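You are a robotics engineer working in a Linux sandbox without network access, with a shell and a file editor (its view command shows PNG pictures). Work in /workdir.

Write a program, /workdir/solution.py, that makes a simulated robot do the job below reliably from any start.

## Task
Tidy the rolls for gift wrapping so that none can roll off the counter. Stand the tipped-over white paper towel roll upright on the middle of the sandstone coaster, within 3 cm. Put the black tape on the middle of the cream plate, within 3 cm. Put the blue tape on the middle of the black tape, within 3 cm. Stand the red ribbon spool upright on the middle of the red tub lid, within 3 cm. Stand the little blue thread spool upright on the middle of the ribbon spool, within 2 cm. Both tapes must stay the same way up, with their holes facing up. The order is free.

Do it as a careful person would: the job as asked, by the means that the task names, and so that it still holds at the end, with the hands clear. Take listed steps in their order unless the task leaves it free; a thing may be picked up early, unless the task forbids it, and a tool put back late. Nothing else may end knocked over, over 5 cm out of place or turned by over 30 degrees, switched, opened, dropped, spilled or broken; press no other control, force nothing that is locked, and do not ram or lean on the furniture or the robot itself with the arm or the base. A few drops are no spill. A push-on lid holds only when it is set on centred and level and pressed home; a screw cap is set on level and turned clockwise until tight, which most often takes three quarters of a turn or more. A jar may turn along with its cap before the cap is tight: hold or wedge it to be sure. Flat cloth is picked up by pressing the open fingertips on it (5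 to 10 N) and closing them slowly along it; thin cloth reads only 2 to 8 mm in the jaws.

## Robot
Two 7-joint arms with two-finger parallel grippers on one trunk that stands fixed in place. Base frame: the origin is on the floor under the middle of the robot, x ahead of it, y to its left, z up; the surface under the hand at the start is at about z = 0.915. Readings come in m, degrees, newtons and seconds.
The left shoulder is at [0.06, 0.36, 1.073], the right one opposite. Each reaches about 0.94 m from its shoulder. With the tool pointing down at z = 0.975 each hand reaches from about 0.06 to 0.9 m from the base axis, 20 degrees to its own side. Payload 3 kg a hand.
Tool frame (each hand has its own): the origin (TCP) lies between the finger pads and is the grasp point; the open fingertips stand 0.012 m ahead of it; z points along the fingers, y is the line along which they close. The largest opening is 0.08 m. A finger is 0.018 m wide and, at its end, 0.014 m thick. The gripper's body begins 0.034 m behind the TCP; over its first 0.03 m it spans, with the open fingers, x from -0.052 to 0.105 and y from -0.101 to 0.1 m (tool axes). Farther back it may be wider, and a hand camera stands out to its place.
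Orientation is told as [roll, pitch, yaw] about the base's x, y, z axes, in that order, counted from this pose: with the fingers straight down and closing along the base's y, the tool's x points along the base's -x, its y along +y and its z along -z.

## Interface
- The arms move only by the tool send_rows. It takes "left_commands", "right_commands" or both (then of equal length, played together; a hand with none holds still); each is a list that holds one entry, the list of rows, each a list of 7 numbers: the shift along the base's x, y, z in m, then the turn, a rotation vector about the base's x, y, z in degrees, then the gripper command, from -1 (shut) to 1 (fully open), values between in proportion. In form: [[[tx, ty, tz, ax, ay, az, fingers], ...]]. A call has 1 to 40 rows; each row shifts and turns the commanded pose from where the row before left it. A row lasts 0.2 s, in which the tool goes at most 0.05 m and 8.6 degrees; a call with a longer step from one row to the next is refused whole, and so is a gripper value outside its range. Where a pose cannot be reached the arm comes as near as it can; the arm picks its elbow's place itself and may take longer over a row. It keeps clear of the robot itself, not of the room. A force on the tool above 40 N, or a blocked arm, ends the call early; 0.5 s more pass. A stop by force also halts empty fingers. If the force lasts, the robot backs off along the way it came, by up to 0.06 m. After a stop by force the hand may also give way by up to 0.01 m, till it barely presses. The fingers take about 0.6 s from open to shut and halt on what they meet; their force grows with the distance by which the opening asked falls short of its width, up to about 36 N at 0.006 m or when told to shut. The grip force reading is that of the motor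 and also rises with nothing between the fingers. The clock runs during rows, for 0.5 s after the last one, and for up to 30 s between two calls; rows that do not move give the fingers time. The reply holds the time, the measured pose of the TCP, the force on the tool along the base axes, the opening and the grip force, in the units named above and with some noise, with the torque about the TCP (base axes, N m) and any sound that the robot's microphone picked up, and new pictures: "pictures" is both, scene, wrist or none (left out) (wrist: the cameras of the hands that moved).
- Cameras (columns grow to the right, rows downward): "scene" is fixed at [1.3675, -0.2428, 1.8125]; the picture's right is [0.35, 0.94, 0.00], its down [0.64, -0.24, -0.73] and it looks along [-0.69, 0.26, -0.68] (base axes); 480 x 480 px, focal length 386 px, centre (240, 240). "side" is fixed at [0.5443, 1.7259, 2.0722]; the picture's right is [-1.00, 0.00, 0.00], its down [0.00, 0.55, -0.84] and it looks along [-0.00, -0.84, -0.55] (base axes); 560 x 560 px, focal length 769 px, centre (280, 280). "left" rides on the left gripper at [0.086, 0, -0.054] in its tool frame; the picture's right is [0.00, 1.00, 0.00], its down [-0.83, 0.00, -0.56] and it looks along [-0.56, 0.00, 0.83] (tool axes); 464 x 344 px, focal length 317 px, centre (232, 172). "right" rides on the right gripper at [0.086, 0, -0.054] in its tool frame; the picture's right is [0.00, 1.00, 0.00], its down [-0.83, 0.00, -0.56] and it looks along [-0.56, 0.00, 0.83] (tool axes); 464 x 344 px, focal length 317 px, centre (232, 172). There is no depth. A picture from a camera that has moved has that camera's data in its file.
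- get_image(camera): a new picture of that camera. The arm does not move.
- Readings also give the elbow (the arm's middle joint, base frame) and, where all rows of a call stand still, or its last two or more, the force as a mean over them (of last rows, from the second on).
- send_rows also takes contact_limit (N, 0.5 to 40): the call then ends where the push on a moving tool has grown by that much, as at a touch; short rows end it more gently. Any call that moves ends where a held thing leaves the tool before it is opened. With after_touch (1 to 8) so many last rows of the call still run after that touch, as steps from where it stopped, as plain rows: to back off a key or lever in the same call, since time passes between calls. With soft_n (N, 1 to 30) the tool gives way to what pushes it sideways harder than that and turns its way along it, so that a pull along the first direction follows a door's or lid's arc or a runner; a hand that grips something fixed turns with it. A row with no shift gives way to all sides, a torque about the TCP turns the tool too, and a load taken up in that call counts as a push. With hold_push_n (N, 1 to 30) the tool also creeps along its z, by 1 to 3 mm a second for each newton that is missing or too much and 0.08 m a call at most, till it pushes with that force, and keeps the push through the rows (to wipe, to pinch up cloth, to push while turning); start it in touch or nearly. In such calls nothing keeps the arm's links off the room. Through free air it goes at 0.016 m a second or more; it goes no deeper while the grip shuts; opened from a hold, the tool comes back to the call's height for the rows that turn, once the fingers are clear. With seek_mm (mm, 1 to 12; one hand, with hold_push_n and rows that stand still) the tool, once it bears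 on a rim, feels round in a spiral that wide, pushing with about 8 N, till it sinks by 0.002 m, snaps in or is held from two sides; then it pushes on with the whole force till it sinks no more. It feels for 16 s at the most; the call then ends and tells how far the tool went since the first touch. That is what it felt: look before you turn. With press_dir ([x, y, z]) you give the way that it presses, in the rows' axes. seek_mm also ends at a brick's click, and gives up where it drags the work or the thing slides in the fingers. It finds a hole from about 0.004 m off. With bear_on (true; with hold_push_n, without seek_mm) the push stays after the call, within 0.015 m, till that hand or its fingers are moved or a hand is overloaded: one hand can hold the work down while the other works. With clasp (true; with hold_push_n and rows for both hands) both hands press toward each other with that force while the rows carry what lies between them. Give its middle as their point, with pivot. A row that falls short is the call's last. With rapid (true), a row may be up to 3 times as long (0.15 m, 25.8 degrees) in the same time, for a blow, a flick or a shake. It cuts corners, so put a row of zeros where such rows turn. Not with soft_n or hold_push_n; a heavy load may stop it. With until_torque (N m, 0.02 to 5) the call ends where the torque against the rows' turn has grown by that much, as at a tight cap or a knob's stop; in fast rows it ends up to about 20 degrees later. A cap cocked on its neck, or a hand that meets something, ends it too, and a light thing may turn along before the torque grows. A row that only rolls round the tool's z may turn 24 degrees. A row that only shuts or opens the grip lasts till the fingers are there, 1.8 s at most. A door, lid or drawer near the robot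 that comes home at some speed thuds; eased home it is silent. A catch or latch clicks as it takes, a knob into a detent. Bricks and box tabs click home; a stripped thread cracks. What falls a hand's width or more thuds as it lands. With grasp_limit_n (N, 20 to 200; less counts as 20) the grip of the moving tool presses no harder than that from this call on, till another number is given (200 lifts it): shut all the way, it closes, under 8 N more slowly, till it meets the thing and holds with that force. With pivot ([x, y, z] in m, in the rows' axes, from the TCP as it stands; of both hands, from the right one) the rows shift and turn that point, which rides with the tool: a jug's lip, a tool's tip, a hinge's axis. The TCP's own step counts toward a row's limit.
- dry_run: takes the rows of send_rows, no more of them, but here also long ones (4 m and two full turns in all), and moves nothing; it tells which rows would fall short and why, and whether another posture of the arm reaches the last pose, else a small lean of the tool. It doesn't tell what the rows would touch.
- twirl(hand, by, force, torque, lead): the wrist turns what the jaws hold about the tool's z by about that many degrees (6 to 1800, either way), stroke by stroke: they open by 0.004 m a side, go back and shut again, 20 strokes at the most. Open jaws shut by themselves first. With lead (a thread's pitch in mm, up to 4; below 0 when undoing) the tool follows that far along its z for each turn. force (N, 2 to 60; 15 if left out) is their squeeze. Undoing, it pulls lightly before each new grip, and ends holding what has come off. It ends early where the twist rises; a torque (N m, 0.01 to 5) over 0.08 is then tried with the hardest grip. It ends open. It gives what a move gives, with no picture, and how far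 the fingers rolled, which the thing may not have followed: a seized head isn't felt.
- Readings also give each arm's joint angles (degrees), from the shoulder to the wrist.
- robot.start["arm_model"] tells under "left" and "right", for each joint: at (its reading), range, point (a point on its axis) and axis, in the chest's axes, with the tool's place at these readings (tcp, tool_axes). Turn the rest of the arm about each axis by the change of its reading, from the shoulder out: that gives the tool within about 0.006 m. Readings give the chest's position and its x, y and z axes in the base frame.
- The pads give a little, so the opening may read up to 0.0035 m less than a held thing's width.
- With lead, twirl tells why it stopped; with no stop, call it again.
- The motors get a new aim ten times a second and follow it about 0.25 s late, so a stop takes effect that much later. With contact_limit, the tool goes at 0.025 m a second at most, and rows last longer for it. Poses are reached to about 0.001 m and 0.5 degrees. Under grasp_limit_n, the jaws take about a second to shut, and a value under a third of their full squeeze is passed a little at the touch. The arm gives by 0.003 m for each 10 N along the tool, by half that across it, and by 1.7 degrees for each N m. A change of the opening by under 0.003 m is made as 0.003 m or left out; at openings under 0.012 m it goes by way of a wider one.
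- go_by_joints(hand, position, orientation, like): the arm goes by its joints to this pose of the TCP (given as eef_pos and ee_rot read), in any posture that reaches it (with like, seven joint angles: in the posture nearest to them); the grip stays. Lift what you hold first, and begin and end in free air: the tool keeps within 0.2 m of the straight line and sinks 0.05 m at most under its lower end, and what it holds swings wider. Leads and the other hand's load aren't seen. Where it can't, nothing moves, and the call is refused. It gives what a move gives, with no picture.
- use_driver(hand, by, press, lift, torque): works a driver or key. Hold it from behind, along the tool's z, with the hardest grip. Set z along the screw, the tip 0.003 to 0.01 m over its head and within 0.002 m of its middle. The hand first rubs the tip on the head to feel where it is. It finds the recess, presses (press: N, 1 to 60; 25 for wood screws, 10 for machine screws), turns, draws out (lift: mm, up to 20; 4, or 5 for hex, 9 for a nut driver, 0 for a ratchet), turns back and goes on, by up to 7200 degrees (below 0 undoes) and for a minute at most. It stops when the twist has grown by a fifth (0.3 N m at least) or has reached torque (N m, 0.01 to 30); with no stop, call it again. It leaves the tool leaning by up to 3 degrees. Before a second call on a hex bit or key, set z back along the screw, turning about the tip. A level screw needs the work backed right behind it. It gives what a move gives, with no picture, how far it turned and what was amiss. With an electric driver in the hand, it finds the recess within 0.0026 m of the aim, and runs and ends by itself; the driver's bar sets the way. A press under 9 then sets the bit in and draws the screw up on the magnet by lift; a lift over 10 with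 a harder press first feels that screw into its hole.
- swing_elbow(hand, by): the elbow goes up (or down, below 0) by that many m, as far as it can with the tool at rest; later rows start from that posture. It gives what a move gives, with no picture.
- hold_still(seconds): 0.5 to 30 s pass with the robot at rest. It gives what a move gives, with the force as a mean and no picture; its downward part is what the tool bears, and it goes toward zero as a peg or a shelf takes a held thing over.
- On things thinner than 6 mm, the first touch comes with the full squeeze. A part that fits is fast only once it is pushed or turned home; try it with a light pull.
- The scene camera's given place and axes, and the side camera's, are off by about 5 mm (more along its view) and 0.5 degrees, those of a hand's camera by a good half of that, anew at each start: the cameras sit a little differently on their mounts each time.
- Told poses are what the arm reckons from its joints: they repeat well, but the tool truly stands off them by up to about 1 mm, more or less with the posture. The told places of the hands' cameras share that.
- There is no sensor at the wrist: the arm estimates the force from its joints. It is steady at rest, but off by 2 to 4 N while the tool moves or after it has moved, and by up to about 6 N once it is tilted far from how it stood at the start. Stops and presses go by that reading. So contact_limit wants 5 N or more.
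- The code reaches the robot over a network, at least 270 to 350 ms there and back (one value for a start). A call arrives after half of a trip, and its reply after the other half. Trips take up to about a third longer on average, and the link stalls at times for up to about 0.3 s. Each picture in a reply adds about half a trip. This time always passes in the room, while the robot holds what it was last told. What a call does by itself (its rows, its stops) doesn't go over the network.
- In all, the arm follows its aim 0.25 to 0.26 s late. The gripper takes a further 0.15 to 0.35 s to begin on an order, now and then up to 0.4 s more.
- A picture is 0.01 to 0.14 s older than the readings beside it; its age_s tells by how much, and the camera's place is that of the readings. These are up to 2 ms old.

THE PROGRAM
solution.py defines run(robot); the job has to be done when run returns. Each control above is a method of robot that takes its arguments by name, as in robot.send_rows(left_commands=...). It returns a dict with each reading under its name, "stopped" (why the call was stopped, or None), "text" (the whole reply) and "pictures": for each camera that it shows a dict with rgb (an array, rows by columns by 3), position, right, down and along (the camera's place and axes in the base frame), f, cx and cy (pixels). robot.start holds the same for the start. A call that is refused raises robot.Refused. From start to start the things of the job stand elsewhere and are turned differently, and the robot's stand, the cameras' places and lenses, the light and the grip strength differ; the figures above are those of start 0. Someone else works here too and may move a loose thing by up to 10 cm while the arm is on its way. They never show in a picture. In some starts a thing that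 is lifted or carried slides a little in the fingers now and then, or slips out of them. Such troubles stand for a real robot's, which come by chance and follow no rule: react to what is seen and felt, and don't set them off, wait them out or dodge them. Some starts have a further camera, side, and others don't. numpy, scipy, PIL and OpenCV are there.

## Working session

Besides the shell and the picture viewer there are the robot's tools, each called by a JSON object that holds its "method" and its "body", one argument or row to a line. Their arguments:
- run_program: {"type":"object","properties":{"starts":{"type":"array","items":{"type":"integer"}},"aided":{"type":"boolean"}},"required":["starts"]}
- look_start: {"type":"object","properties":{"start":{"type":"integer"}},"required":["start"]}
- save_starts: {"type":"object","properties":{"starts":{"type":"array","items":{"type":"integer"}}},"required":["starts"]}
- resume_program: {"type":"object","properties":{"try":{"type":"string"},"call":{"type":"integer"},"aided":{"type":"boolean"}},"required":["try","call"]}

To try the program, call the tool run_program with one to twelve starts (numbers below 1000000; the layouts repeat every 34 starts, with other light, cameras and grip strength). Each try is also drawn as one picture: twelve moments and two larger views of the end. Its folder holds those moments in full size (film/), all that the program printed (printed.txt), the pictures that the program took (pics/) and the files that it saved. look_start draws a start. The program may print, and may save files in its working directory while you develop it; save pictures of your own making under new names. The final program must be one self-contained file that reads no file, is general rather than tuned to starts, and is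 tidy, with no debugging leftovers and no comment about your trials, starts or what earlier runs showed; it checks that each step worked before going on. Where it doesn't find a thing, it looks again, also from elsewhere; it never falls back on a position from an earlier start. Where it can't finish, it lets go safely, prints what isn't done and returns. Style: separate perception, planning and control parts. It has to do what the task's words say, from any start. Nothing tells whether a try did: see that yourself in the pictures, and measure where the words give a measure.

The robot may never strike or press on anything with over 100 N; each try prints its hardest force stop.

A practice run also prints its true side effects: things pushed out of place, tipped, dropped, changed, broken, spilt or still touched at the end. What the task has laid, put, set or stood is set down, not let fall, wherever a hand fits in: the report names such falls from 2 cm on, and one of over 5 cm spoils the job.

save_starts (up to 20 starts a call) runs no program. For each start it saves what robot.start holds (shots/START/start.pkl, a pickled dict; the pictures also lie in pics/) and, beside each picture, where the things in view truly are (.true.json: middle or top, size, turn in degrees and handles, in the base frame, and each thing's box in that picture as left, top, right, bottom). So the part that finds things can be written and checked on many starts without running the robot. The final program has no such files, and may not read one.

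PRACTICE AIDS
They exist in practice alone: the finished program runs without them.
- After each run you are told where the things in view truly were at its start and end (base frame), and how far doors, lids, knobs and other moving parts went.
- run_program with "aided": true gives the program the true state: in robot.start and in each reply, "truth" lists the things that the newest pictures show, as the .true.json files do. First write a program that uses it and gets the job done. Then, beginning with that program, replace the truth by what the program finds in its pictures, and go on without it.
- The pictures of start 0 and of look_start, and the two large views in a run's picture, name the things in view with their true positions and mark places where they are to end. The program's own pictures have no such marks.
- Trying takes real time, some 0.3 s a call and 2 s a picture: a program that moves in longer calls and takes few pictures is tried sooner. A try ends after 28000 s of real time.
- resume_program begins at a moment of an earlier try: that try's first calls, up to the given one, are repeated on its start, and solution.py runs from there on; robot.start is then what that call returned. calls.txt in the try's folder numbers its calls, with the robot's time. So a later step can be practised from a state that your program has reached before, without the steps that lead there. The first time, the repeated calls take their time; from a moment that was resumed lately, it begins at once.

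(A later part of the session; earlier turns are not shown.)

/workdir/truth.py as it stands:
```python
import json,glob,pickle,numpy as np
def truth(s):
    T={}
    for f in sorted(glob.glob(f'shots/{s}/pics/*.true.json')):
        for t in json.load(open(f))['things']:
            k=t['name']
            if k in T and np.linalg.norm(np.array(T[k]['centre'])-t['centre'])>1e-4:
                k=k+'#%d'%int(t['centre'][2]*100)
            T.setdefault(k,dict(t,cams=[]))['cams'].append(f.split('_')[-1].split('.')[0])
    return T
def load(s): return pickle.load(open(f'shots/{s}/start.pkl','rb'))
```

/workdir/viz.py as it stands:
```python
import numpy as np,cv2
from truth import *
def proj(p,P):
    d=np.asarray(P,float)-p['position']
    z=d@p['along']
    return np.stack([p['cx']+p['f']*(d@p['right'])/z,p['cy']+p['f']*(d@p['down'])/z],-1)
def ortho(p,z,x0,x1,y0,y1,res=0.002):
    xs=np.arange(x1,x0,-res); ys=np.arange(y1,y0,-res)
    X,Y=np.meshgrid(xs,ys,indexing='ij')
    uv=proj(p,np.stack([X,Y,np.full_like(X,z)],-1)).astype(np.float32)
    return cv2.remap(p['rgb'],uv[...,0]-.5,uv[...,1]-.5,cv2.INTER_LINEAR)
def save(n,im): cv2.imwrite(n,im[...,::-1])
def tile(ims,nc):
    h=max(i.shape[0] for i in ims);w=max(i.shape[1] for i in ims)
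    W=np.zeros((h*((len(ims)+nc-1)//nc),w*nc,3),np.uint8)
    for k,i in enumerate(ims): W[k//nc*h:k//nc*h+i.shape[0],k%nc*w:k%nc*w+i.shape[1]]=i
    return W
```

{"method": "run_program", "body": {
  "starts": [1,2,3,4,5,6,7,8,9,10,11,12],
  "aided": true
}}

```text
start 1: the program ran to its end; ended at 21 s after 7 calls; force stops 0; side effects: none; picture: runs/005_start1/film.png
truly, at the start (base frame, m): paper towel roll middle [0.769, -0.378, 0.951], turned 76.0 degrees; sandstone coaster middle [0.721, -0.218, 0.918], turned 13.0 degrees; duct tape middle [0.329, -0.251, 0.939], turned -66.0 degrees; side plate middle [0.321, 0.122, 0.924], turned 169.0 degrees; masking tape middle [0.576, 0.259, 0.927], turned 111.0 degrees; ribbon spool middle [0.367, 0.309, 0.935], turned -163.0 degrees; food tub lid middle [0.713, 0.584, 1.013], turned 64.0 degrees; thread spool middle [0.474, 0.35, 0.931], turned -18.0 degrees; gift box lid middle [0.592, 0.059, 1.174], turned -72.0 degrees; pink gift box middle [0.592, 0.059, 1.118], turned -72.0 degrees; gift box lid middle [0.588, 0.055, 1.038], turned -81.0 degrees; balloons pack middle [0.77, 0.27, 1.024], turned -100.0 degrees; treat bags pack middle [0.805, -0.02, 1.02], turned -76.0 degrees; cake candles pack middle [0.756, 0.01, 1.008], turned -84.0 degrees; pink gift box middle [0.588, 0.055, 0.981], turned -81.0 degrees; ribbed tumbler middle [0.55, -0.388, 0.989], turned -14.0 degrees
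truly, at the end (base frame, m): paper towel roll middle [0.769, -0.378, 0.951], turned 76.0 degrees; sandstone coaster middle [0.721, -0.218, 0.918], turned 13.0 degrees; duct tape middle [0.329, -0.251, 0.939], turned -66.0 degrees; side plate middle [0.321, 0.122, 0.924], turned 169.0 degrees; masking tape middle [0.576, 0.259, 0.927], turned 111.0 degrees; ribbon spool middle [0.367, 0.309, 0.935], turned -163.0 degrees; food tub lid middle [0.713, 0.584, 1.013], turned 64.0 degrees; thread spool middle [0.474, 0.35, 0.931], turned -18.0 degrees; ribbed tumbler middle [0.55, -0.388, 0.989], turned -14.0 degrees; gift box lid middle [0.592, 0.059, 1.174], turned -72.0 degrees; balloons pack middle [0.77, 0.27, 1.024], turned -100.0 degrees; pink gift box middle [0.592, 0.059, 1.118], turned -72.0 degrees; ribbed tumbler middle [0.67, -0.62, 1.001], turned -31.0 degrees; paper towel middle [0.68, -0.482, 0.915], its own corners [[0.589, -0.547, 0.915], [0.589, -0.547, 0.916], [0.683, -0.371, 0.916], [0.683, -0.371, 0.915]], 58% lying open; food tub middle [0.713, 0.584, 0.961], turned 64.0 degrees; gift box lid middle [0.588, 0.055, 1.038], turned -81.0 degrees
up 3 1.3 None wall 4.622771978378296 1798525458.730796
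survey 6 3.4 None wall 7.440467119216919 1798525466.1715655
survey 7 6.3 None wall 10.885927677154541 1798525477.0577183
survey 8 9.4 None wall 11.317559003829956 1798525488.375536
survey 6 12.6 None wall 13.104325532913208 1798525501.4800847
survey 6 15.0 None wall 9.905963897705078 1798525511.3863144
survey 17 20.4 None wall 20.778850555419922 1798525532.1654642

start 2: the program ran to its end; ended at 19 s after 7 calls; force stops 0; side effects: none; picture: runs/005_start2/film.png
truly, at the start (base frame, m): paper towel roll middle [0.819, -0.428, 0.951], turned 76.0 degrees; sandstone coaster middle [0.627, -0.259, 0.918], turned -42.0 degrees; duct tape middle [0.395, -0.214, 0.939], turned 66.0 degrees; side plate middle [0.433, 0.064, 0.924], turned -85.0 degrees; masking tape middle [0.604, 0.367, 0.927], turned -47.0 degrees; ribbon spool middle [0.422, 0.285, 0.935], turned 50.0 degrees; food tub lid middle [0.848, 0.442, 1.013], turned 88.0 degrees; thread spool middle [0.341, 0.536, 0.931], turned 30.0 degrees; gift box lid middle [0.642, 0.009, 1.174], turned -72.0 degrees; pink gift box middle [0.642, 0.009, 1.118], turned -72.0 degrees; gift box lid middle [0.638, 0.005, 1.038], turned -81.0 degrees; pink gift box middle [0.638, 0.005, 0.981], turned -81.0 degrees; cake candles pack middle [0.806, -0.04, 1.008], turned -84.0 degrees; treat bags pack middle [0.855, -0.07, 1.02], turned -76.0 degrees; paper straws pack middle [0.92, -0.055, 1.041], turned -94.0 degrees; streamers pack middle [0.857, 0.09, 1.036], turned -90.0 degrees
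truly, at the end (base frame, m): paper towel roll middle [0.819, -0.428, 0.951], turned 76.0 degrees; sandstone coaster middle [0.627, -0.259, 0.918], turned -42.0 degrees; duct tape middle [0.395, -0.214, 0.939], turned 66.0 degrees; side plate middle [0.433, 0.064, 0.924], turned -85.0 degrees; masking tape middle [0.604, 0.367, 0.927], turned -47.0 degrees; ribbon spool middle [0.422, 0.285, 0.935], turned 50.0 degrees; food tub lid middle [0.848, 0.442, 1.013], turned 88.0 degrees; thread spool middle [0.341, 0.536, 0.931], turned 30.0 degrees; ribbed tumbler middle [0.6, -0.438, 0.989], turned -14.0 degrees; gift box lid middle [0.642, 0.009, 1.174], turned -72.0 degrees; balloons pack middle [0.82, 0.22, 1.024], turned -100.0 degrees
up 3 1.3 None wall 5.2851643562316895 1798525407.5892844
survey 6 3.5 None wall 10.728509902954102 1798525418.3181996
survey 7 6.3 None wall 12.361466407775879 1798525430.6799247
survey 8 9.3 None wall 12.397796869277954 1798525443.0780418
survey 6 11.7 None wall 10.106149673461914 1798525453.1844888
survey 6 14.2 None wall 9.87843656539917 1798525463.0632021
survey 17 19.0 None wall 14.896847009658813 1798525477.9603121

start 3: the program ran to its end; ended at 20 s after 7 calls; force stops 0; side effects: none; picture: runs/005_start3/film.png
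truly, at the start (base frame, m): paper towel roll middle [0.919, -0.428, 0.951], turned 76.0 degrees; sandstone coaster middle [0.724, -0.242, 0.918], turned 3.0 degrees; duct tape middle [0.539, -0.339, 0.939], turned 128.0 degrees; side plate middle [0.5, 0.067, 0.924], turned 91.0 degrees; masking tape middle [0.661, 0.25, 0.927], turned 179.0 degrees; ribbon spool middle [0.589, 0.524, 0.935], turned 69.0 degrees; food tub lid middle [0.902, 0.519, 1.013], turned 112.0 degrees; thread spool middle [0.502, 0.456, 0.931], turned -28.0 degrees; gift box lid middle [0.742, 0.009, 1.174], turned -72.0 degrees; pink gift box middle [0.742, 0.009, 1.118], turned -72.0 degrees; gift box lid middle [0.738, 0.005, 1.038], turned -81.0 degrees; ribbed tumbler middle [0.7, -0.438, 0.989], turned -14.0 degrees; pink gift box middle [0.738, 0.005, 0.981], turned -81.0 degrees; cake candles pack middle [0.906, -0.04, 1.008], turned -84.0 degrees; treat bags pack middle [0.955, -0.07, 1.02], turned -76.0 degrees; paper straws pack middle [1.02, -0.055, 1.041], turned -94.0 degrees
truly, at the end (base frame, m): paper towel roll middle [0.919, -0.428, 0.951], turned 76.0 degrees; sandstone coaster middle [0.724, -0.242, 0.918], turned 3.0 degrees; duct tape middle [0.539, -0.339, 0.939], turned 128.0 degrees; side plate middle [0.5, 0.067, 0.924], turned 91.0 degrees; masking tape middle [0.661, 0.25, 0.927], turned 179.0 degrees; ribbon spool middle [0.589, 0.524, 0.935], turned 69.0 degrees; food tub lid middle [0.902, 0.519, 1.013], turned 112.0 degrees; thread spool middle [0.502, 0.456, 0.931], turned -28.0 degrees; ribbed tumbler middle [0.7, -0.438, 0.989], turned -14.0 degrees
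up 3 1.3 None wall 4.889813661575317 1798525352.6550534
survey 6 4.1 None wall 11.452284336090088 1798525364.1076272
survey 7 6.8 None wall 10.260529041290283 1798525374.371162
survey 8 9.7 None wall 10.440173625946045 1798525384.8115978
survey 6 12.1 None wall 9.022711038589478 1798525393.8345642
survey 6 14.5 None wall 10.087703704833984 1798525403.922505
survey 17 19.2 None wall 17.517982721328735 1798525421.4407718

start 4: the program ran to its end; ended at 20 s after 7 calls; force stops 0; side effects: none; picture: runs/005_start4/film.png
truly, at the start (base frame, m): paper towel roll middle [0.819, -0.528, 0.951], turned 76.0 degrees; sandstone coaster middle [0.47, -0.406, 0.918], turned -96.0 degrees; duct tape middle [0.396, -0.216, 0.939], turned -172.0 degrees; side plate middle [0.372, 0.001, 0.924], turned 78.0 degrees; masking tape middle [0.558, 0.272, 0.927], turned 134.0 degrees; ribbon spool middle [0.369, 0.253, 0.935], turned 26.0 degrees; food tub lid middle [0.768, 0.355, 1.013], turned 9.0 degrees; thread spool middle [0.368, 0.526, 0.931], turned -119.0 degrees; gift box lid middle [0.642, -0.091, 1.174], turned -72.0 degrees; pink gift box middle [0.642, -0.091, 1.118], turned -72.0 degrees; gift box lid middle [0.638, -0.095, 1.038], turned -81.0 degrees; pink gift box middle [0.638, -0.095, 0.981], turned -81.0 degrees; cake candles pack middle [0.806, -0.14, 1.008], turned -84.0 degrees; treat bags pack middle [0.855, -0.17, 1.02], turned -76.0 degrees; streamers pack middle [0.857, -0.01, 1.036], turned -90.0 degrees; paper straws pack middle [0.92, -0.155, 1.041], turned -94.0 degrees
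truly, at the end (base frame, m): paper towel roll middle [0.819, -0.528, 0.951], turned 76.0 degrees; sandstone coaster middle [0.47, -0.406, 0.918], turned -96.0 degrees; duct tape middle [0.396, -0.216, 0.939], turned -172.0 degrees; side plate middle [0.372, 0.001, 0.924], turned 78.0 degrees; masking tape middle [0.558, 0.272, 0.927], turned 134.0 degrees; ribbon spool middle [0.369, 0.253, 0.935], turned 26.0 degrees; food tub lid middle [0.768, 0.355, 1.013], turned 9.0 degrees; thread spool middle [0.368, 0.526, 0.931], turned -119.0 degrees; gift box lid middle [0.642, -0.091, 1.174], turned -72.0 degrees; ribbed tumbler middle [0.6, -0.538, 0.989], turned -14.0 degrees; pink gift box middle [0.642, -0.091, 1.118], turned -72.0 degrees; gift box lid middle [0.638, -0.095, 1.038], turned -81.0 degrees; food tub middle [0.768, 0.355, 0.961], turned 9.0 degrees
up 3 1.3 None wall 5.1858885288238525 1798525352.523453
survey 5 3.2 None wall 9.46893835067749 1798525361.9926903
survey 7 6.5 None wall 13.616820096969604 1798525375.609765
survey 8 9.2 None wall 9.501553535461426 1798525385.1115763
survey 6 12.3 None wall 11.122552156448364 1798525396.2343805
survey 6 15.5 None wall 13.590131521224976 1798525409.8248267
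survey 17 19.9 None wall 18.045458555221558 1798525427.8707001

start 5: the program ran to its end; ended at 21 s after 7 calls; force stops 0; side effects: none; picture: runs/005_start5/film.png
truly, at the start (base frame, m): paper towel roll middle [0.819, -0.478, 0.951], turned 76.0 degrees; sandstone coaster middle [0.515, -0.194, 0.918], turned -167.0 degrees; duct tape middle [0.404, -0.334, 0.939], turned -91.0 degrees; side plate middle [0.404, 0.061, 0.924], turned 136.0 degrees; masking tape middle [0.641, 0.2, 0.927], turned 84.0 degrees; ribbon spool middle [0.473, 0.379, 0.935], turned 175.0 degrees; food tub lid middle [0.719, 0.434, 1.013], turned -145.0 degrees; thread spool middle [0.327, 0.398, 0.931], turned -22.0 degrees; gift box lid middle [0.642, -0.041, 1.174], turned -72.0 degrees; pink gift box middle [0.642, -0.041, 1.118], turned -72.0 degrees; gift box lid middle [0.638, -0.045, 1.038], turned -81.0 degrees; pink gift box middle [0.638, -0.045, 0.981], turned -81.0 degrees; food tub middle [0.719, 0.434, 0.961], turned -145.0 degrees; cake candles pack middle [0.806, -0.09, 1.008], turned -84.0 degrees; balloons pack middle [0.82, 0.17, 1.024], turned -100.0 degrees; ribbed tumbler middle [0.6, -0.488, 0.989], turned -14.0 degrees
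truly, at the end (base frame, m): paper towel roll middle [0.819, -0.478, 0.951], turned 76.0 degrees; sandstone coaster middle [0.515, -0.194, 0.918], turned -167.0 degrees; duct tape middle [0.404, -0.334, 0.939], turned -91.0 degrees; side plate middle [0.404, 0.061, 0.924], turned 136.0 degrees; masking tape middle [0.641, 0.2, 0.927], turned 84.0 degrees; ribbon spool middle [0.473, 0.379, 0.935], turned 175.0 degrees; food tub lid middle [0.719, 0.434, 1.013], turned -145.0 degrees; thread spool middle [0.327, 0.398, 0.931], turned -22.0 degrees; ribbed tumbler middle [0.6, -0.488, 0.989], turned -14.0 degrees; gift box lid middle [0.642, -0.041, 1.174], turned -72.0 degrees; food tub middle [0.719, 0.434, 0.961], turned -145.0 degrees; pink gift box middle [0.642, -0.041, 1.118], turned -72.0 degrees
up 3 1.4 None wall 4.876382827758789 1798525462.0635567
survey 5 3.3 None wall 7.707224130630493 1798525469.7710261
survey 7 6.0 None wall 10.06414270401001 1798525479.8354032
survey 8 9.0 None wall 9.263615369796753 1798525489.0992415
survey 6 12.2 None wall 12.366767883300781 1798525501.4662468
survey 6 15.4 None wall 13.265840768814087 1798525514.7323732
survey 17 20.2 None wall 18.539323568344116 1798525533.271943

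start 6: the program ran to its end; ended at 19 s after 7 calls; force stops 0; side effects: none; picture: runs/005_start6/film.png
truly, at the start (base frame, m): paper towel roll middle [0.819, -0.378, 0.951], turned 76.0 degrees; sandstone coaster middle [0.799, -0.228, 0.918], turned 165.0 degrees; duct tape middle [0.443, -0.241, 0.939], turned -155.0 degrees; side plate middle [0.388, 0.152, 0.924], turned -169.0 degrees; masking tape middle [0.598, 0.265, 0.927], turned -90.0 degrees; ribbon spool middle [0.55, 0.454, 0.935], turned -138.0 degrees; food tub lid middle [0.832, 0.563, 1.013], turned 135.0 degrees; thread spool middle [0.319, 0.645, 0.931], turned 53.0 degrees; gift box lid middle [0.642, 0.059, 1.174], turned -72.0 degrees; pink gift box middle [0.642, 0.059, 1.118], turned -72.0 degrees; gift box lid middle [0.638, 0.055, 1.038], turned -81.0 degrees; pink gift box middle [0.638, 0.055, 0.981], turned -81.0 degrees; cake candles pack middle [0.806, 0.01, 1.008], turned -84.0 degrees; treat bags pack middle [0.855, -0.02, 1.02], turned -76.0 degrees; streamers pack middle [0.857, 0.141, 1.036], turned -90.0 degrees; paper straws pack middle [0.92, -0.005, 1.041], turned -94.0 degrees
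truly, at the end (base frame, m): paper towel roll middle [0.819, -0.378, 0.951], turned 76.0 degrees; sandstone coaster middle [0.799, -0.228, 0.918], turned 165.0 degrees; duct tape middle [0.443, -0.241, 0.939], turned -155.0 degrees; side plate middle [0.388, 0.152, 0.924], turned -169.0 degrees; masking tape middle [0.598, 0.265, 0.927], turned -90.0 degrees; ribbon spool middle [0.55, 0.454, 0.935], turned -138.0 degrees; food tub lid middle [0.832, 0.563, 1.013], turned 135.0 degrees; thread spool middle [0.319, 0.645, 0.931], turned 53.0 degrees; ribbed tumbler middle [0.6, -0.388, 0.989], turned -14.0 degrees; gift box lid middle [0.642, 0.059, 1.174], turned -72.0 degrees; pink gift box middle [0.642, 0.059, 1.118], turned -72.0 degrees; ribbed tumbler middle [0.72, -0.62, 1.001], turned -31.0 degrees; balloons pack middle [0.82, 0.27, 1.024], turned -100.0 degrees; gift box lid middle [0.638, 0.055, 1.038], turned -81.0 degrees; paper towel middle [0.73, -0.482, 0.915], its own corners [[0.639, -0.547, 0.915], [0.639, -0.547, 0.916], [0.733, -0.371, 0.916], [0.733, -0.371, 0.915]], 58% lying open
up 2 1.1 None wall 4.152522087097168 1798525407.5523024
survey 6 3.3 None wall 10.081427812576294 1798525417.6340096
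survey 7 6.6 None wall 14.313902616500854 1798525431.9481819
survey 8 9.2 None wall 11.229697704315186 1798525443.1837726
survey 6 11.6 None wall 9.48461627960205 1798525452.668665
survey 6 14.1 None wall 9.084095001220703 1798525461.753039
survey 17 18.5 None wall 15.8908109664917 1798525477.6441803

start 7: the program ran to its end; ended at 20 s after 7 calls; force stops 0; side effects: none; picture: runs/005_start7/film.png
truly, at the start (base frame, m): paper towel roll middle [0.819, -0.428, 0.951], turned 76.0 degrees; sandstone coaster middle [0.542, -0.288, 0.918], turned 59.0 degrees; duct tape middle [0.345, -0.141, 0.939], turned -83.0 degrees; side plate middle [0.381, 0.098, 0.924], turned -80.0 degrees; masking tape middle [0.532, 0.321, 0.927], turned -137.0 degrees; ribbon spool middle [0.361, 0.4, 0.935], turned -1.0 degrees; food tub lid middle [0.762, 0.519, 1.013], turned 105.0 degrees; thread spool middle [0.335, 0.5, 0.931], turned -173.0 degrees; gift box lid middle [0.642, 0.009, 1.174], turned -72.0 degrees; pink gift box middle [0.642, 0.009, 1.118], turned -72.0 degrees; gift box lid middle [0.638, 0.005, 1.038], turned -81.0 degrees; pink gift box middle [0.638, 0.005, 0.981], turned -81.0 degrees; cake candles pack middle [0.806, -0.04, 1.008], turned -84.0 degrees; treat bags pack middle [0.855, -0.07, 1.02], turned -76.0 degrees; streamers pack middle [0.857, 0.09, 1.036], turned -90.0 degrees; paper straws pack middle [0.92, -0.055, 1.041], turned -94.0 degrees
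truly, at the end (base frame, m): paper towel roll middle [0.819, -0.428, 0.951], turned 76.0 degrees; sandstone coaster middle [0.542, -0.288, 0.918], turned 59.0 degrees; duct tape middle [0.345, -0.141, 0.939], turned -83.0 degrees; side plate middle [0.381, 0.098, 0.924], turned -80.0 degrees; masking tape middle [0.532, 0.321, 0.927], turned -137.0 degrees; ribbon spool middle [0.361, 0.4, 0.935], turned -1.0 degrees; food tub lid middle [0.762, 0.519, 1.013], turned 105.0 degrees; thread spool middle [0.335, 0.5, 0.931], turned -173.0 degrees; ribbed tumbler middle [0.6, -0.438, 0.989], turned -14.0 degrees; gift box lid middle [0.642, 0.009, 1.174], turned -72.0 degrees; food tub middle [0.762, 0.519, 0.961], turned 105.0 degrees; balloons pack middle [0.82, 0.22, 1.024], turned -100.0 degrees
up 2 1.2 None wall 4.750215530395508 1798525408.03414
survey 6 3.2 None wall 10.252439975738525 1798525418.2868638
survey 7 5.9 None wall 10.871235847473145 1798525429.158365
survey 8 8.9 None wall 13.416455507278442 1798525442.5750885
survey 6 11.9 None wall 11.42014217376709 1798525453.9991977
survey 6 15.0 None wall 10.341021537780762 1798525464.3405728
survey 17 19.5 None wall 15.60199522972107 1798525479.942803

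start 8: the program ran to its end; ended at 21 s after 7 calls; force stops 0; side effects: none; picture: runs/005_start8/film.png
truly, at the start (base frame, m): paper towel roll middle [0.819, -0.378, 0.951], turned 76.0 degrees; sandstone coaster middle [0.545, -0.198, 0.918], turned 112.0 degrees; duct tape middle [0.36, -0.131, 0.939], turned -112.0 degrees; side plate middle [0.416, 0.138, 0.924], turned 90.0 degrees; masking tape middle [0.566, 0.336, 0.927], turned -126.0 degrees; ribbon spool middle [0.458, 0.486, 0.935], turned -129.0 degrees; food tub lid middle [0.77, 0.576, 1.013], turned 128.0 degrees; thread spool middle [0.331, 0.447, 0.931], turned -16.0 degrees; gift box lid middle [0.642, 0.059, 1.174], turned -72.0 degrees; pink gift box middle [0.642, 0.059, 1.118], turned -72.0 degrees; gift box lid middle [0.638, 0.055, 1.038], turned -81.0 degrees; pink gift box middle [0.638, 0.055, 0.981], turned -81.0 degrees; cake candles pack middle [0.806, 0.01, 1.008], turned -84.0 degrees
truly, at the end (base frame, m): paper towel roll middle [0.819, -0.378, 0.951], turned 76.0 degrees; sandstone coaster middle [0.545, -0.198, 0.918], turned 112.0 degrees; duct tape middle [0.36, -0.131, 0.939], turned -112.0 degrees; side plate middle [0.416, 0.138, 0.924], turned 90.0 degrees; masking tape middle [0.566, 0.336, 0.927], turned -126.0 degrees; ribbon spool middle [0.458, 0.486, 0.935], turned -129.0 degrees; food tub lid middle [0.77, 0.576, 1.013], turned 128.0 degrees; thread spool middle [0.331, 0.447, 0.931], turned -16.0 degrees; ribbed tumbler middle [0.6, -0.388, 0.989], turned -14.0 degrees; gift box lid middle [0.642, 0.059, 1.174], turned -72.0 degrees; pink gift box middle [0.642, 0.059, 1.118], turned -72.0 degrees; ribbed tumbler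 middle [0.72, -0.62, 1.001], turned -31.0 degrees; balloons pack middle [0.82, 0.27, 1.024], turned -100.0 degrees; gift box lid middle [0.638, 0.055, 1.038], turned -81.0 degrees; paper towel middle [0.73, -0.482, 0.915], its own corners [[0.639, -0.548, 0.915], [0.639, -0.548, 0.916], [0.733, -0.371, 0.916], [0.733, -0.371, 0.915]], 58% lying open
up 2 1.1 None wall 4.405781507492065 1798525351.8892384
survey 5 2.9 None wall 7.852669715881348 1798525359.7449162
survey 7 6.2 None wall 14.827648401260376 1798525374.5728273
survey 8 9.1 None wall 11.372915506362915 1798525385.9460156
survey 6 12.3 None wall 13.467981100082397 1798525399.4142525
survey 6 15.4 None wall 14.3798246383667 1798525413.7943087
survey 17 20.1 None wall 19.789968729019165 1798525433.5845141

start 9: the program ran to its end; ended at 21 s after 7 calls; force stops 0; side effects: none; picture: runs/005_start9/film.png
truly, at the start (base frame, m): paper towel roll middle [0.819, -0.478, 0.951], turned 76.0 degrees; sandstone coaster middle [0.643, -0.316, 0.918], turned -130.0 degrees; duct tape middle [0.417, -0.271, 0.939], turned 0.0 degrees; side plate middle [0.41, -0.021, 0.924], turned -28.0 degrees; masking tape middle [0.61, 0.219, 0.927], turned -169.0 degrees; ribbon spool middle [0.419, 0.448, 0.935], turned 84.0 degrees; food tub lid middle [0.857, 0.405, 1.013], turned -47.0 degrees; thread spool middle [0.483, 0.373, 0.931], turned -17.0 degrees; gift box lid middle [0.642, -0.041, 1.174], turned -72.0 degrees; pink gift box middle [0.642, -0.041, 1.118], turned -72.0 degrees; gift box lid middle [0.638, -0.045, 1.038], turned -81.0 degrees; pink gift box middle [0.638, -0.045, 0.981], turned -81.0 degrees; cake candles pack middle [0.806, -0.09, 1.008], turned -84.0 degrees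; ribbed tumbler middle [0.6, -0.488, 0.989], turned -14.0 degrees; treat bags pack middle [0.855, -0.12, 1.02], turned -76.0 degrees; balloons pack middle [0.82, 0.17, 1.024], turned -100.0 degrees
truly, at the end (base frame, m): paper towel roll middle [0.819, -0.478, 0.951], turned 76.0 degrees; sandstone coaster middle [0.643, -0.316, 0.918], turned -130.0 degrees; duct tape middle [0.417, -0.271, 0.939], turned 0.0 degrees; side plate middle [0.41, -0.021, 0.924], turned -28.0 degrees; masking tape middle [0.61, 0.219, 0.927], turned -169.0 degrees; ribbon spool middle [0.419, 0.448, 0.935], turned 84.0 degrees; food tub lid middle [0.857, 0.405, 1.013], turned -47.0 degrees; thread spool middle [0.483, 0.373, 0.931], turned -17.0 degrees; ribbed tumbler middle [0.6, -0.488, 0.989], turned -14.0 degrees; gift box lid middle [0.642, -0.041, 1.174], turned -72.0 degrees; pink gift box middle [0.642, -0.041, 1.118], turned -72.0 degrees
up 3 1.4 None wall 4.3382484912872314 1798525461.0201046
survey 5 3.2 None wall 8.382765293121338 1798525469.4031582
survey 7 6.5 None wall 12.093300104141235 1798525481.496687
survey 8 9.4 None wall 8.996912956237793 1798525490.4938712
survey 6 11.8 None wall 10.161426544189453 1798525500.655521
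survey 6 14.9 None wall 13.193172931671143 1798525513.8489544
survey 17 20.4 None wall 21.723491668701172 1798525535.5727465

start 10: the program ran to its end; ended at 20 s after 7 calls; force stops 0; side effects: none; picture: runs/005_start10/film.png
truly, at the start (base frame, m): paper towel roll middle [0.869, -0.478, 0.951], turned 76.0 degrees; sandstone coaster middle [0.454, -0.432, 0.918], turned 100.0 degrees; duct tape middle [0.411, -0.185, 0.939], turned 161.0 degrees; side plate middle [0.444, 0.008, 0.924], turned 177.0 degrees; masking tape middle [0.607, 0.197, 0.927], turned 83.0 degrees; ribbon spool middle [0.534, 0.479, 0.935], turned -120.0 degrees; food tub lid middle [0.889, 0.431, 1.013], turned -151.0 degrees; thread spool middle [0.408, 0.323, 0.931], turned 6.0 degrees; gift box lid middle [0.692, -0.041, 1.174], turned -72.0 degrees; pink gift box middle [0.692, -0.041, 1.118], turned -72.0 degrees; gift box lid middle [0.688, -0.045, 1.038], turned -81.0 degrees; pink gift box middle [0.688, -0.045, 0.981], turned -81.0 degrees; cake candles pack middle [0.856, -0.09, 1.008], turned -84.0 degrees; ribbed tumbler middle [0.65, -0.488, 0.989], turned -14.0 degrees; balloons pack middle [0.87, 0.17, 1.024], turned -100.0 degrees; treat bags pack middle [0.905, -0.12, 1.02], turned -76.0 degrees
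truly, at the end (base frame, m): paper towel roll middle [0.869, -0.478, 0.951], turned 76.0 degrees; sandstone coaster middle [0.454, -0.432, 0.918], turned 100.0 degrees; duct tape middle [0.411, -0.185, 0.939], turned 161.0 degrees; side plate middle [0.444, 0.008, 0.924], turned 177.0 degrees; masking tape middle [0.607, 0.197, 0.927], turned 83.0 degrees; ribbon spool middle [0.534, 0.479, 0.935], turned -120.0 degrees; food tub lid middle [0.889, 0.431, 1.013], turned -151.0 degrees; thread spool middle [0.408, 0.323, 0.931], turned 6.0 degrees; ribbed tumbler middle [0.65, -0.488, 0.989], turned -14.0 degrees; gift box lid middle [0.692, -0.041, 1.174], turned -72.0 degrees; pink gift box middle [0.692, -0.041, 1.118], turned -72.0 degrees
up 2 1.3 None wall 4.705516338348389 1798525404.7384531
survey 6 3.8 None wall 10.1715669631958 1798525414.9102855
survey 7 6.7 None wall 11.396305084228516 1798525426.3068428
survey 8 9.6 None wall 12.065131187438965 1798525438.3725393
survey 6 12.4 None wall 10.086970567703247 1798525448.4597495
survey 6 14.8 None wall 8.846755743026733 1798525457.3067849
survey 17 19.4 None wall 14.745667457580566 1798525472.052713

start 11: the program ran to its end; ended at 19 s after 7 calls; force stops 0; side effects: none; picture: runs/005_start11/film.png
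truly, at the start (base frame, m): paper towel roll middle [0.819, -0.478, 0.951], turned 76.0 degrees; sandstone coaster middle [0.617, -0.292, 0.918], turned 129.0 degrees; duct tape middle [0.371, -0.238, 0.939], turned -38.0 degrees; side plate middle [0.394, -0.016, 0.924], turned -176.0 degrees; masking tape middle [0.514, 0.204, 0.927], turned 92.0 degrees; ribbon spool middle [0.401, 0.396, 0.935], turned -132.0 degrees; food tub lid middle [0.849, 0.493, 1.013], turned 46.0 degrees; thread spool middle [0.518, 0.449, 0.931], turned 1.0 degrees; gift box lid middle [0.642, -0.041, 1.174], turned -72.0 degrees; pink gift box middle [0.642, -0.041, 1.118], turned -72.0 degrees; gift box lid middle [0.638, -0.045, 1.038], turned -81.0 degrees; pink gift box middle [0.638, -0.045, 0.981], turned -81.0 degrees; cake candles pack middle [0.806, -0.09, 1.008], turned -84.0 degrees; treat bags pack middle [0.855, -0.12, 1.02], turned -76.0 degrees; balloons pack middle [0.82, 0.17, 1.024], turned -100.0 degrees; streamers pack middle [0.857, 0.04, 1.036], turned -90.0 degrees
truly, at the end (base frame, m): paper towel roll middle [0.819, -0.478, 0.951], turned 76.0 degrees; sandstone coaster middle [0.617, -0.292, 0.918], turned 129.0 degrees; duct tape middle [0.371, -0.238, 0.939], turned -38.0 degrees; side plate middle [0.394, -0.016, 0.924], turned -176.0 degrees; masking tape middle [0.514, 0.204, 0.927], turned 92.0 degrees; ribbon spool middle [0.401, 0.396, 0.935], turned -132.0 degrees; food tub lid middle [0.849, 0.493, 1.013], turned 46.0 degrees; thread spool middle [0.518, 0.449, 0.931], turned 1.0 degrees; ribbed tumbler middle [0.6, -0.488, 0.989], turned -14.0 degrees; gift box lid middle [0.642, -0.041, 1.174], turned -72.0 degrees; pink gift box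 middle [0.642, -0.041, 1.118], turned -72.0 degrees
up 3 1.3 None wall 4.928066253662109 1798525352.6830556
survey 5 3.2 None wall 9.403610706329346 1798525362.0869443
survey 7 6.5 None wall 13.228436470031738 1798525375.315626
survey 8 9.4 None wall 11.283961296081543 1798525386.5999706
survey 6 11.8 None wall 9.61174464225769 1798525396.2119684
survey 6 14.2 None wall 9.561701774597168 1798525405.774191
survey 17 18.9 None wall 18.829463958740234 1798525424.6039228

start 12: the program ran to its end; ended at 21 s after 7 calls; force stops 0; side effects: none; picture: runs/005_start12/film.png
truly, at the start (base frame, m): paper towel roll middle [0.819, -0.428, 0.951], turned 76.0 degrees; sandstone coaster middle [0.564, -0.188, 0.918], turned -147.0 degrees; duct tape middle [0.407, -0.327, 0.939], turned -160.0 degrees; side plate middle [0.391, 0.077, 0.924], turned 99.0 degrees; masking tape middle [0.529, 0.291, 0.927], turned 52.0 degrees; ribbon spool middle [0.401, 0.264, 0.935], turned -85.0 degrees; food tub lid middle [0.762, 0.533, 1.013], turned -74.0 degrees; thread spool middle [0.615, 0.456, 0.931], turned 47.0 degrees; gift box lid middle [0.642, 0.009, 1.174], turned -72.0 degrees; pink gift box middle [0.642, 0.009, 1.118], turned -72.0 degrees; gift box lid middle [0.638, 0.005, 1.038], turned -81.0 degrees; pink gift box middle [0.638, 0.005, 0.981], turned -81.0 degrees; cake candles pack middle [0.806, -0.04, 1.008], turned -84.0 degrees; balloons pack middle [0.82, 0.22, 1.024], turned -100.0 degrees; treat bags pack middle [0.855, -0.07, 1.02], turned -76.0 degrees; food tub middle [0.762, 0.533, 0.961], turned -74.0 degrees
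truly, at the end (base frame, m): paper towel roll middle [0.819, -0.428, 0.951], turned 76.0 degrees; sandstone coaster middle [0.564, -0.188, 0.918], turned -147.0 degrees; duct tape middle [0.407, -0.327, 0.939], turned -160.0 degrees; side plate middle [0.391, 0.077, 0.924], turned 99.0 degrees; masking tape middle [0.529, 0.291, 0.927], turned 52.0 degrees; ribbon spool middle [0.401, 0.264, 0.935], turned -85.0 degrees; food tub lid middle [0.762, 0.533, 1.013], turned -74.0 degrees; thread spool middle [0.615, 0.456, 0.931], turned 47.0 degrees; ribbed tumbler middle [0.6, -0.438, 0.989], turned -14.0 degrees; gift box lid middle [0.642, 0.009, 1.174], turned -72.0 degrees; food tub middle [0.762, 0.533, 0.961], turned -74.0 degrees; balloons pack middle [0.82, 0.22, 1.024], turned -100.0 degrees
up 3 1.3 None wall 4.53805136680603 1798525461.506992
survey 5 3.2 None wall 7.417352914810181 1798525468.9246285
survey 7 6.0 None wall 10.068658113479614 1798525478.9935887
survey 8 9.0 None wall 9.720948457717896 1798525488.7147725
survey 6 12.2 None wall 12.766777753829956 1798525501.4817698
survey 6 15.7 None wall 15.74466609954834 1798525517.2266805
survey 17 20.4 None wall 17.442439317703247 1798525534.669634
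```

```bash
cd /workdir; ls -ld --time-style=full-iso runs/*; for d in $(ls -d runs/* | tail -12 | sed -n '1p;2p;12p'); do cat $d/printed.txt; done
```

```text
drwxr-xr-x 4 agent agent 4096 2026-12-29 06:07:26.125306940 +0000 runs/003_start0
drwxr-xr-x 4 agent agent 4096 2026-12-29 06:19:23.333341228 +0000 runs/004_start0
drwxr-xr-x 4 agent agent 4096 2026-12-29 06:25:46.573359549 +0000 runs/005_start1
drwxr-xr-x 4 agent agent 4096 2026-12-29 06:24:47.073356704 +0000 runs/005_start10
drwxr-xr-x 4 agent agent 4096 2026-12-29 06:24:04.133354652 +0000 runs/005_start11
drwxr-xr-x 4 agent agent 4096 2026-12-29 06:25:49.029359666 +0000 runs/005_start12
drwxr-xr-x 4 agent agent 4096 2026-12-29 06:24:52.469356962 +0000 runs/005_start2
drwxr-xr-x 4 agent agent 4096 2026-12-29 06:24:01.637354532 +0000 runs/005_start3
drwxr-xr-x 4 agent agent 4096 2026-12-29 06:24:07.509354813 +0000 runs/005_start4
drwxr-xr-x 4 agent agent 4096 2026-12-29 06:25:47.517359594 +0000 runs/005_start5
drwxr-xr-x 4 agent agent 4096 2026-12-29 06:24:52.201356949 +0000 runs/005_start6
drwxr-xr-x 4 agent agent 4096 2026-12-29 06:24:54.709357069 +0000 runs/005_start7
drwxr-xr-x 4 agent agent 4096 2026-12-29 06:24:11.441355001 +0000 runs/005_start8
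drwxr-xr-x 4 agent agent 4096 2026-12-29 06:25:49.861359706 +0000 runs/005_start9
up 3 1.3 None wall 4.622771978378296 1798525458.730796
survey 6 3.4 None wall 7.440467119216919 1798525466.1715655
survey 7 6.3 None wall 10.885927677154541 1798525477.0577183
survey 8 9.4 None wall 11.317559003829956 1798525488.375536
survey 6 12.6 None wall 13.104325532913208 1798525501.4800847
survey 6 15.0 None wall 9.905963897705078 1798525511.3863144
survey 17 20.4 None wall 20.778850555419922 1798525532.1654642
up 2 1.3 None wall 4.705516338348389 1798525404.7384531
survey 6 3.8 None wall 10.1715669631958 1798525414.9102855
survey 7 6.7 None wall 11.396305084228516 1798525426.3068428
survey 8 9.6 None wall 12.065131187438965 1798525438.3725393
survey 6 12.4 None wall 10.086970567703247 1798525448.4597495
survey 6 14.8 None wall 8.846755743026733 1798525457.3067849
survey 17 19.4 None wall 14.745667457580566 1798525472.052713
up 3 1.4 None wall 4.3382484912872314 1798525461.0201046
survey 5 3.2 None wall 8.382765293121338 1798525469.4031582
survey 7 6.5 None wall 12.093300104141235 1798525481.496687
survey 8 9.4 None wall 8.996912956237793 1798525490.4938712
survey 6 11.8 None wall 10.161426544189453 1798525500.655521
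survey 6 14.9 None wall 13.193172931671143 1798525513.8489544
survey 17 20.4 None wall 21.723491668701172 1798525535.5727465
```

```bash
cd /workdir; cat >> truth.py <<'E'
def survey(s,run='005'):
    L=pickle.load(open(f'runs/{run}_start{s}/log.pkl','rb'))
    return L[0][1],[(h,r) for t,r in L if t=='survey' for h in ('left','right')]
E
python3 -c "
from viz import *
st,V=survey(3)
save('/tmp/a.png',tile([r['pictures'][h]['rgb'] for h,r in V],4))
ims=[]
for s in range(1,13):
  st,V=survey(s); ims+=[V[2][1]['pictures']['left']['rgb'],V[3][1]['pictures']['right']['rgb']]
save('/tmp/b.png',cv2.resize(tile(ims,6),None,fx=0.7,fy=0.7,interpolation=cv2.INTER_AREA))
"
```

```text
(no output)
```

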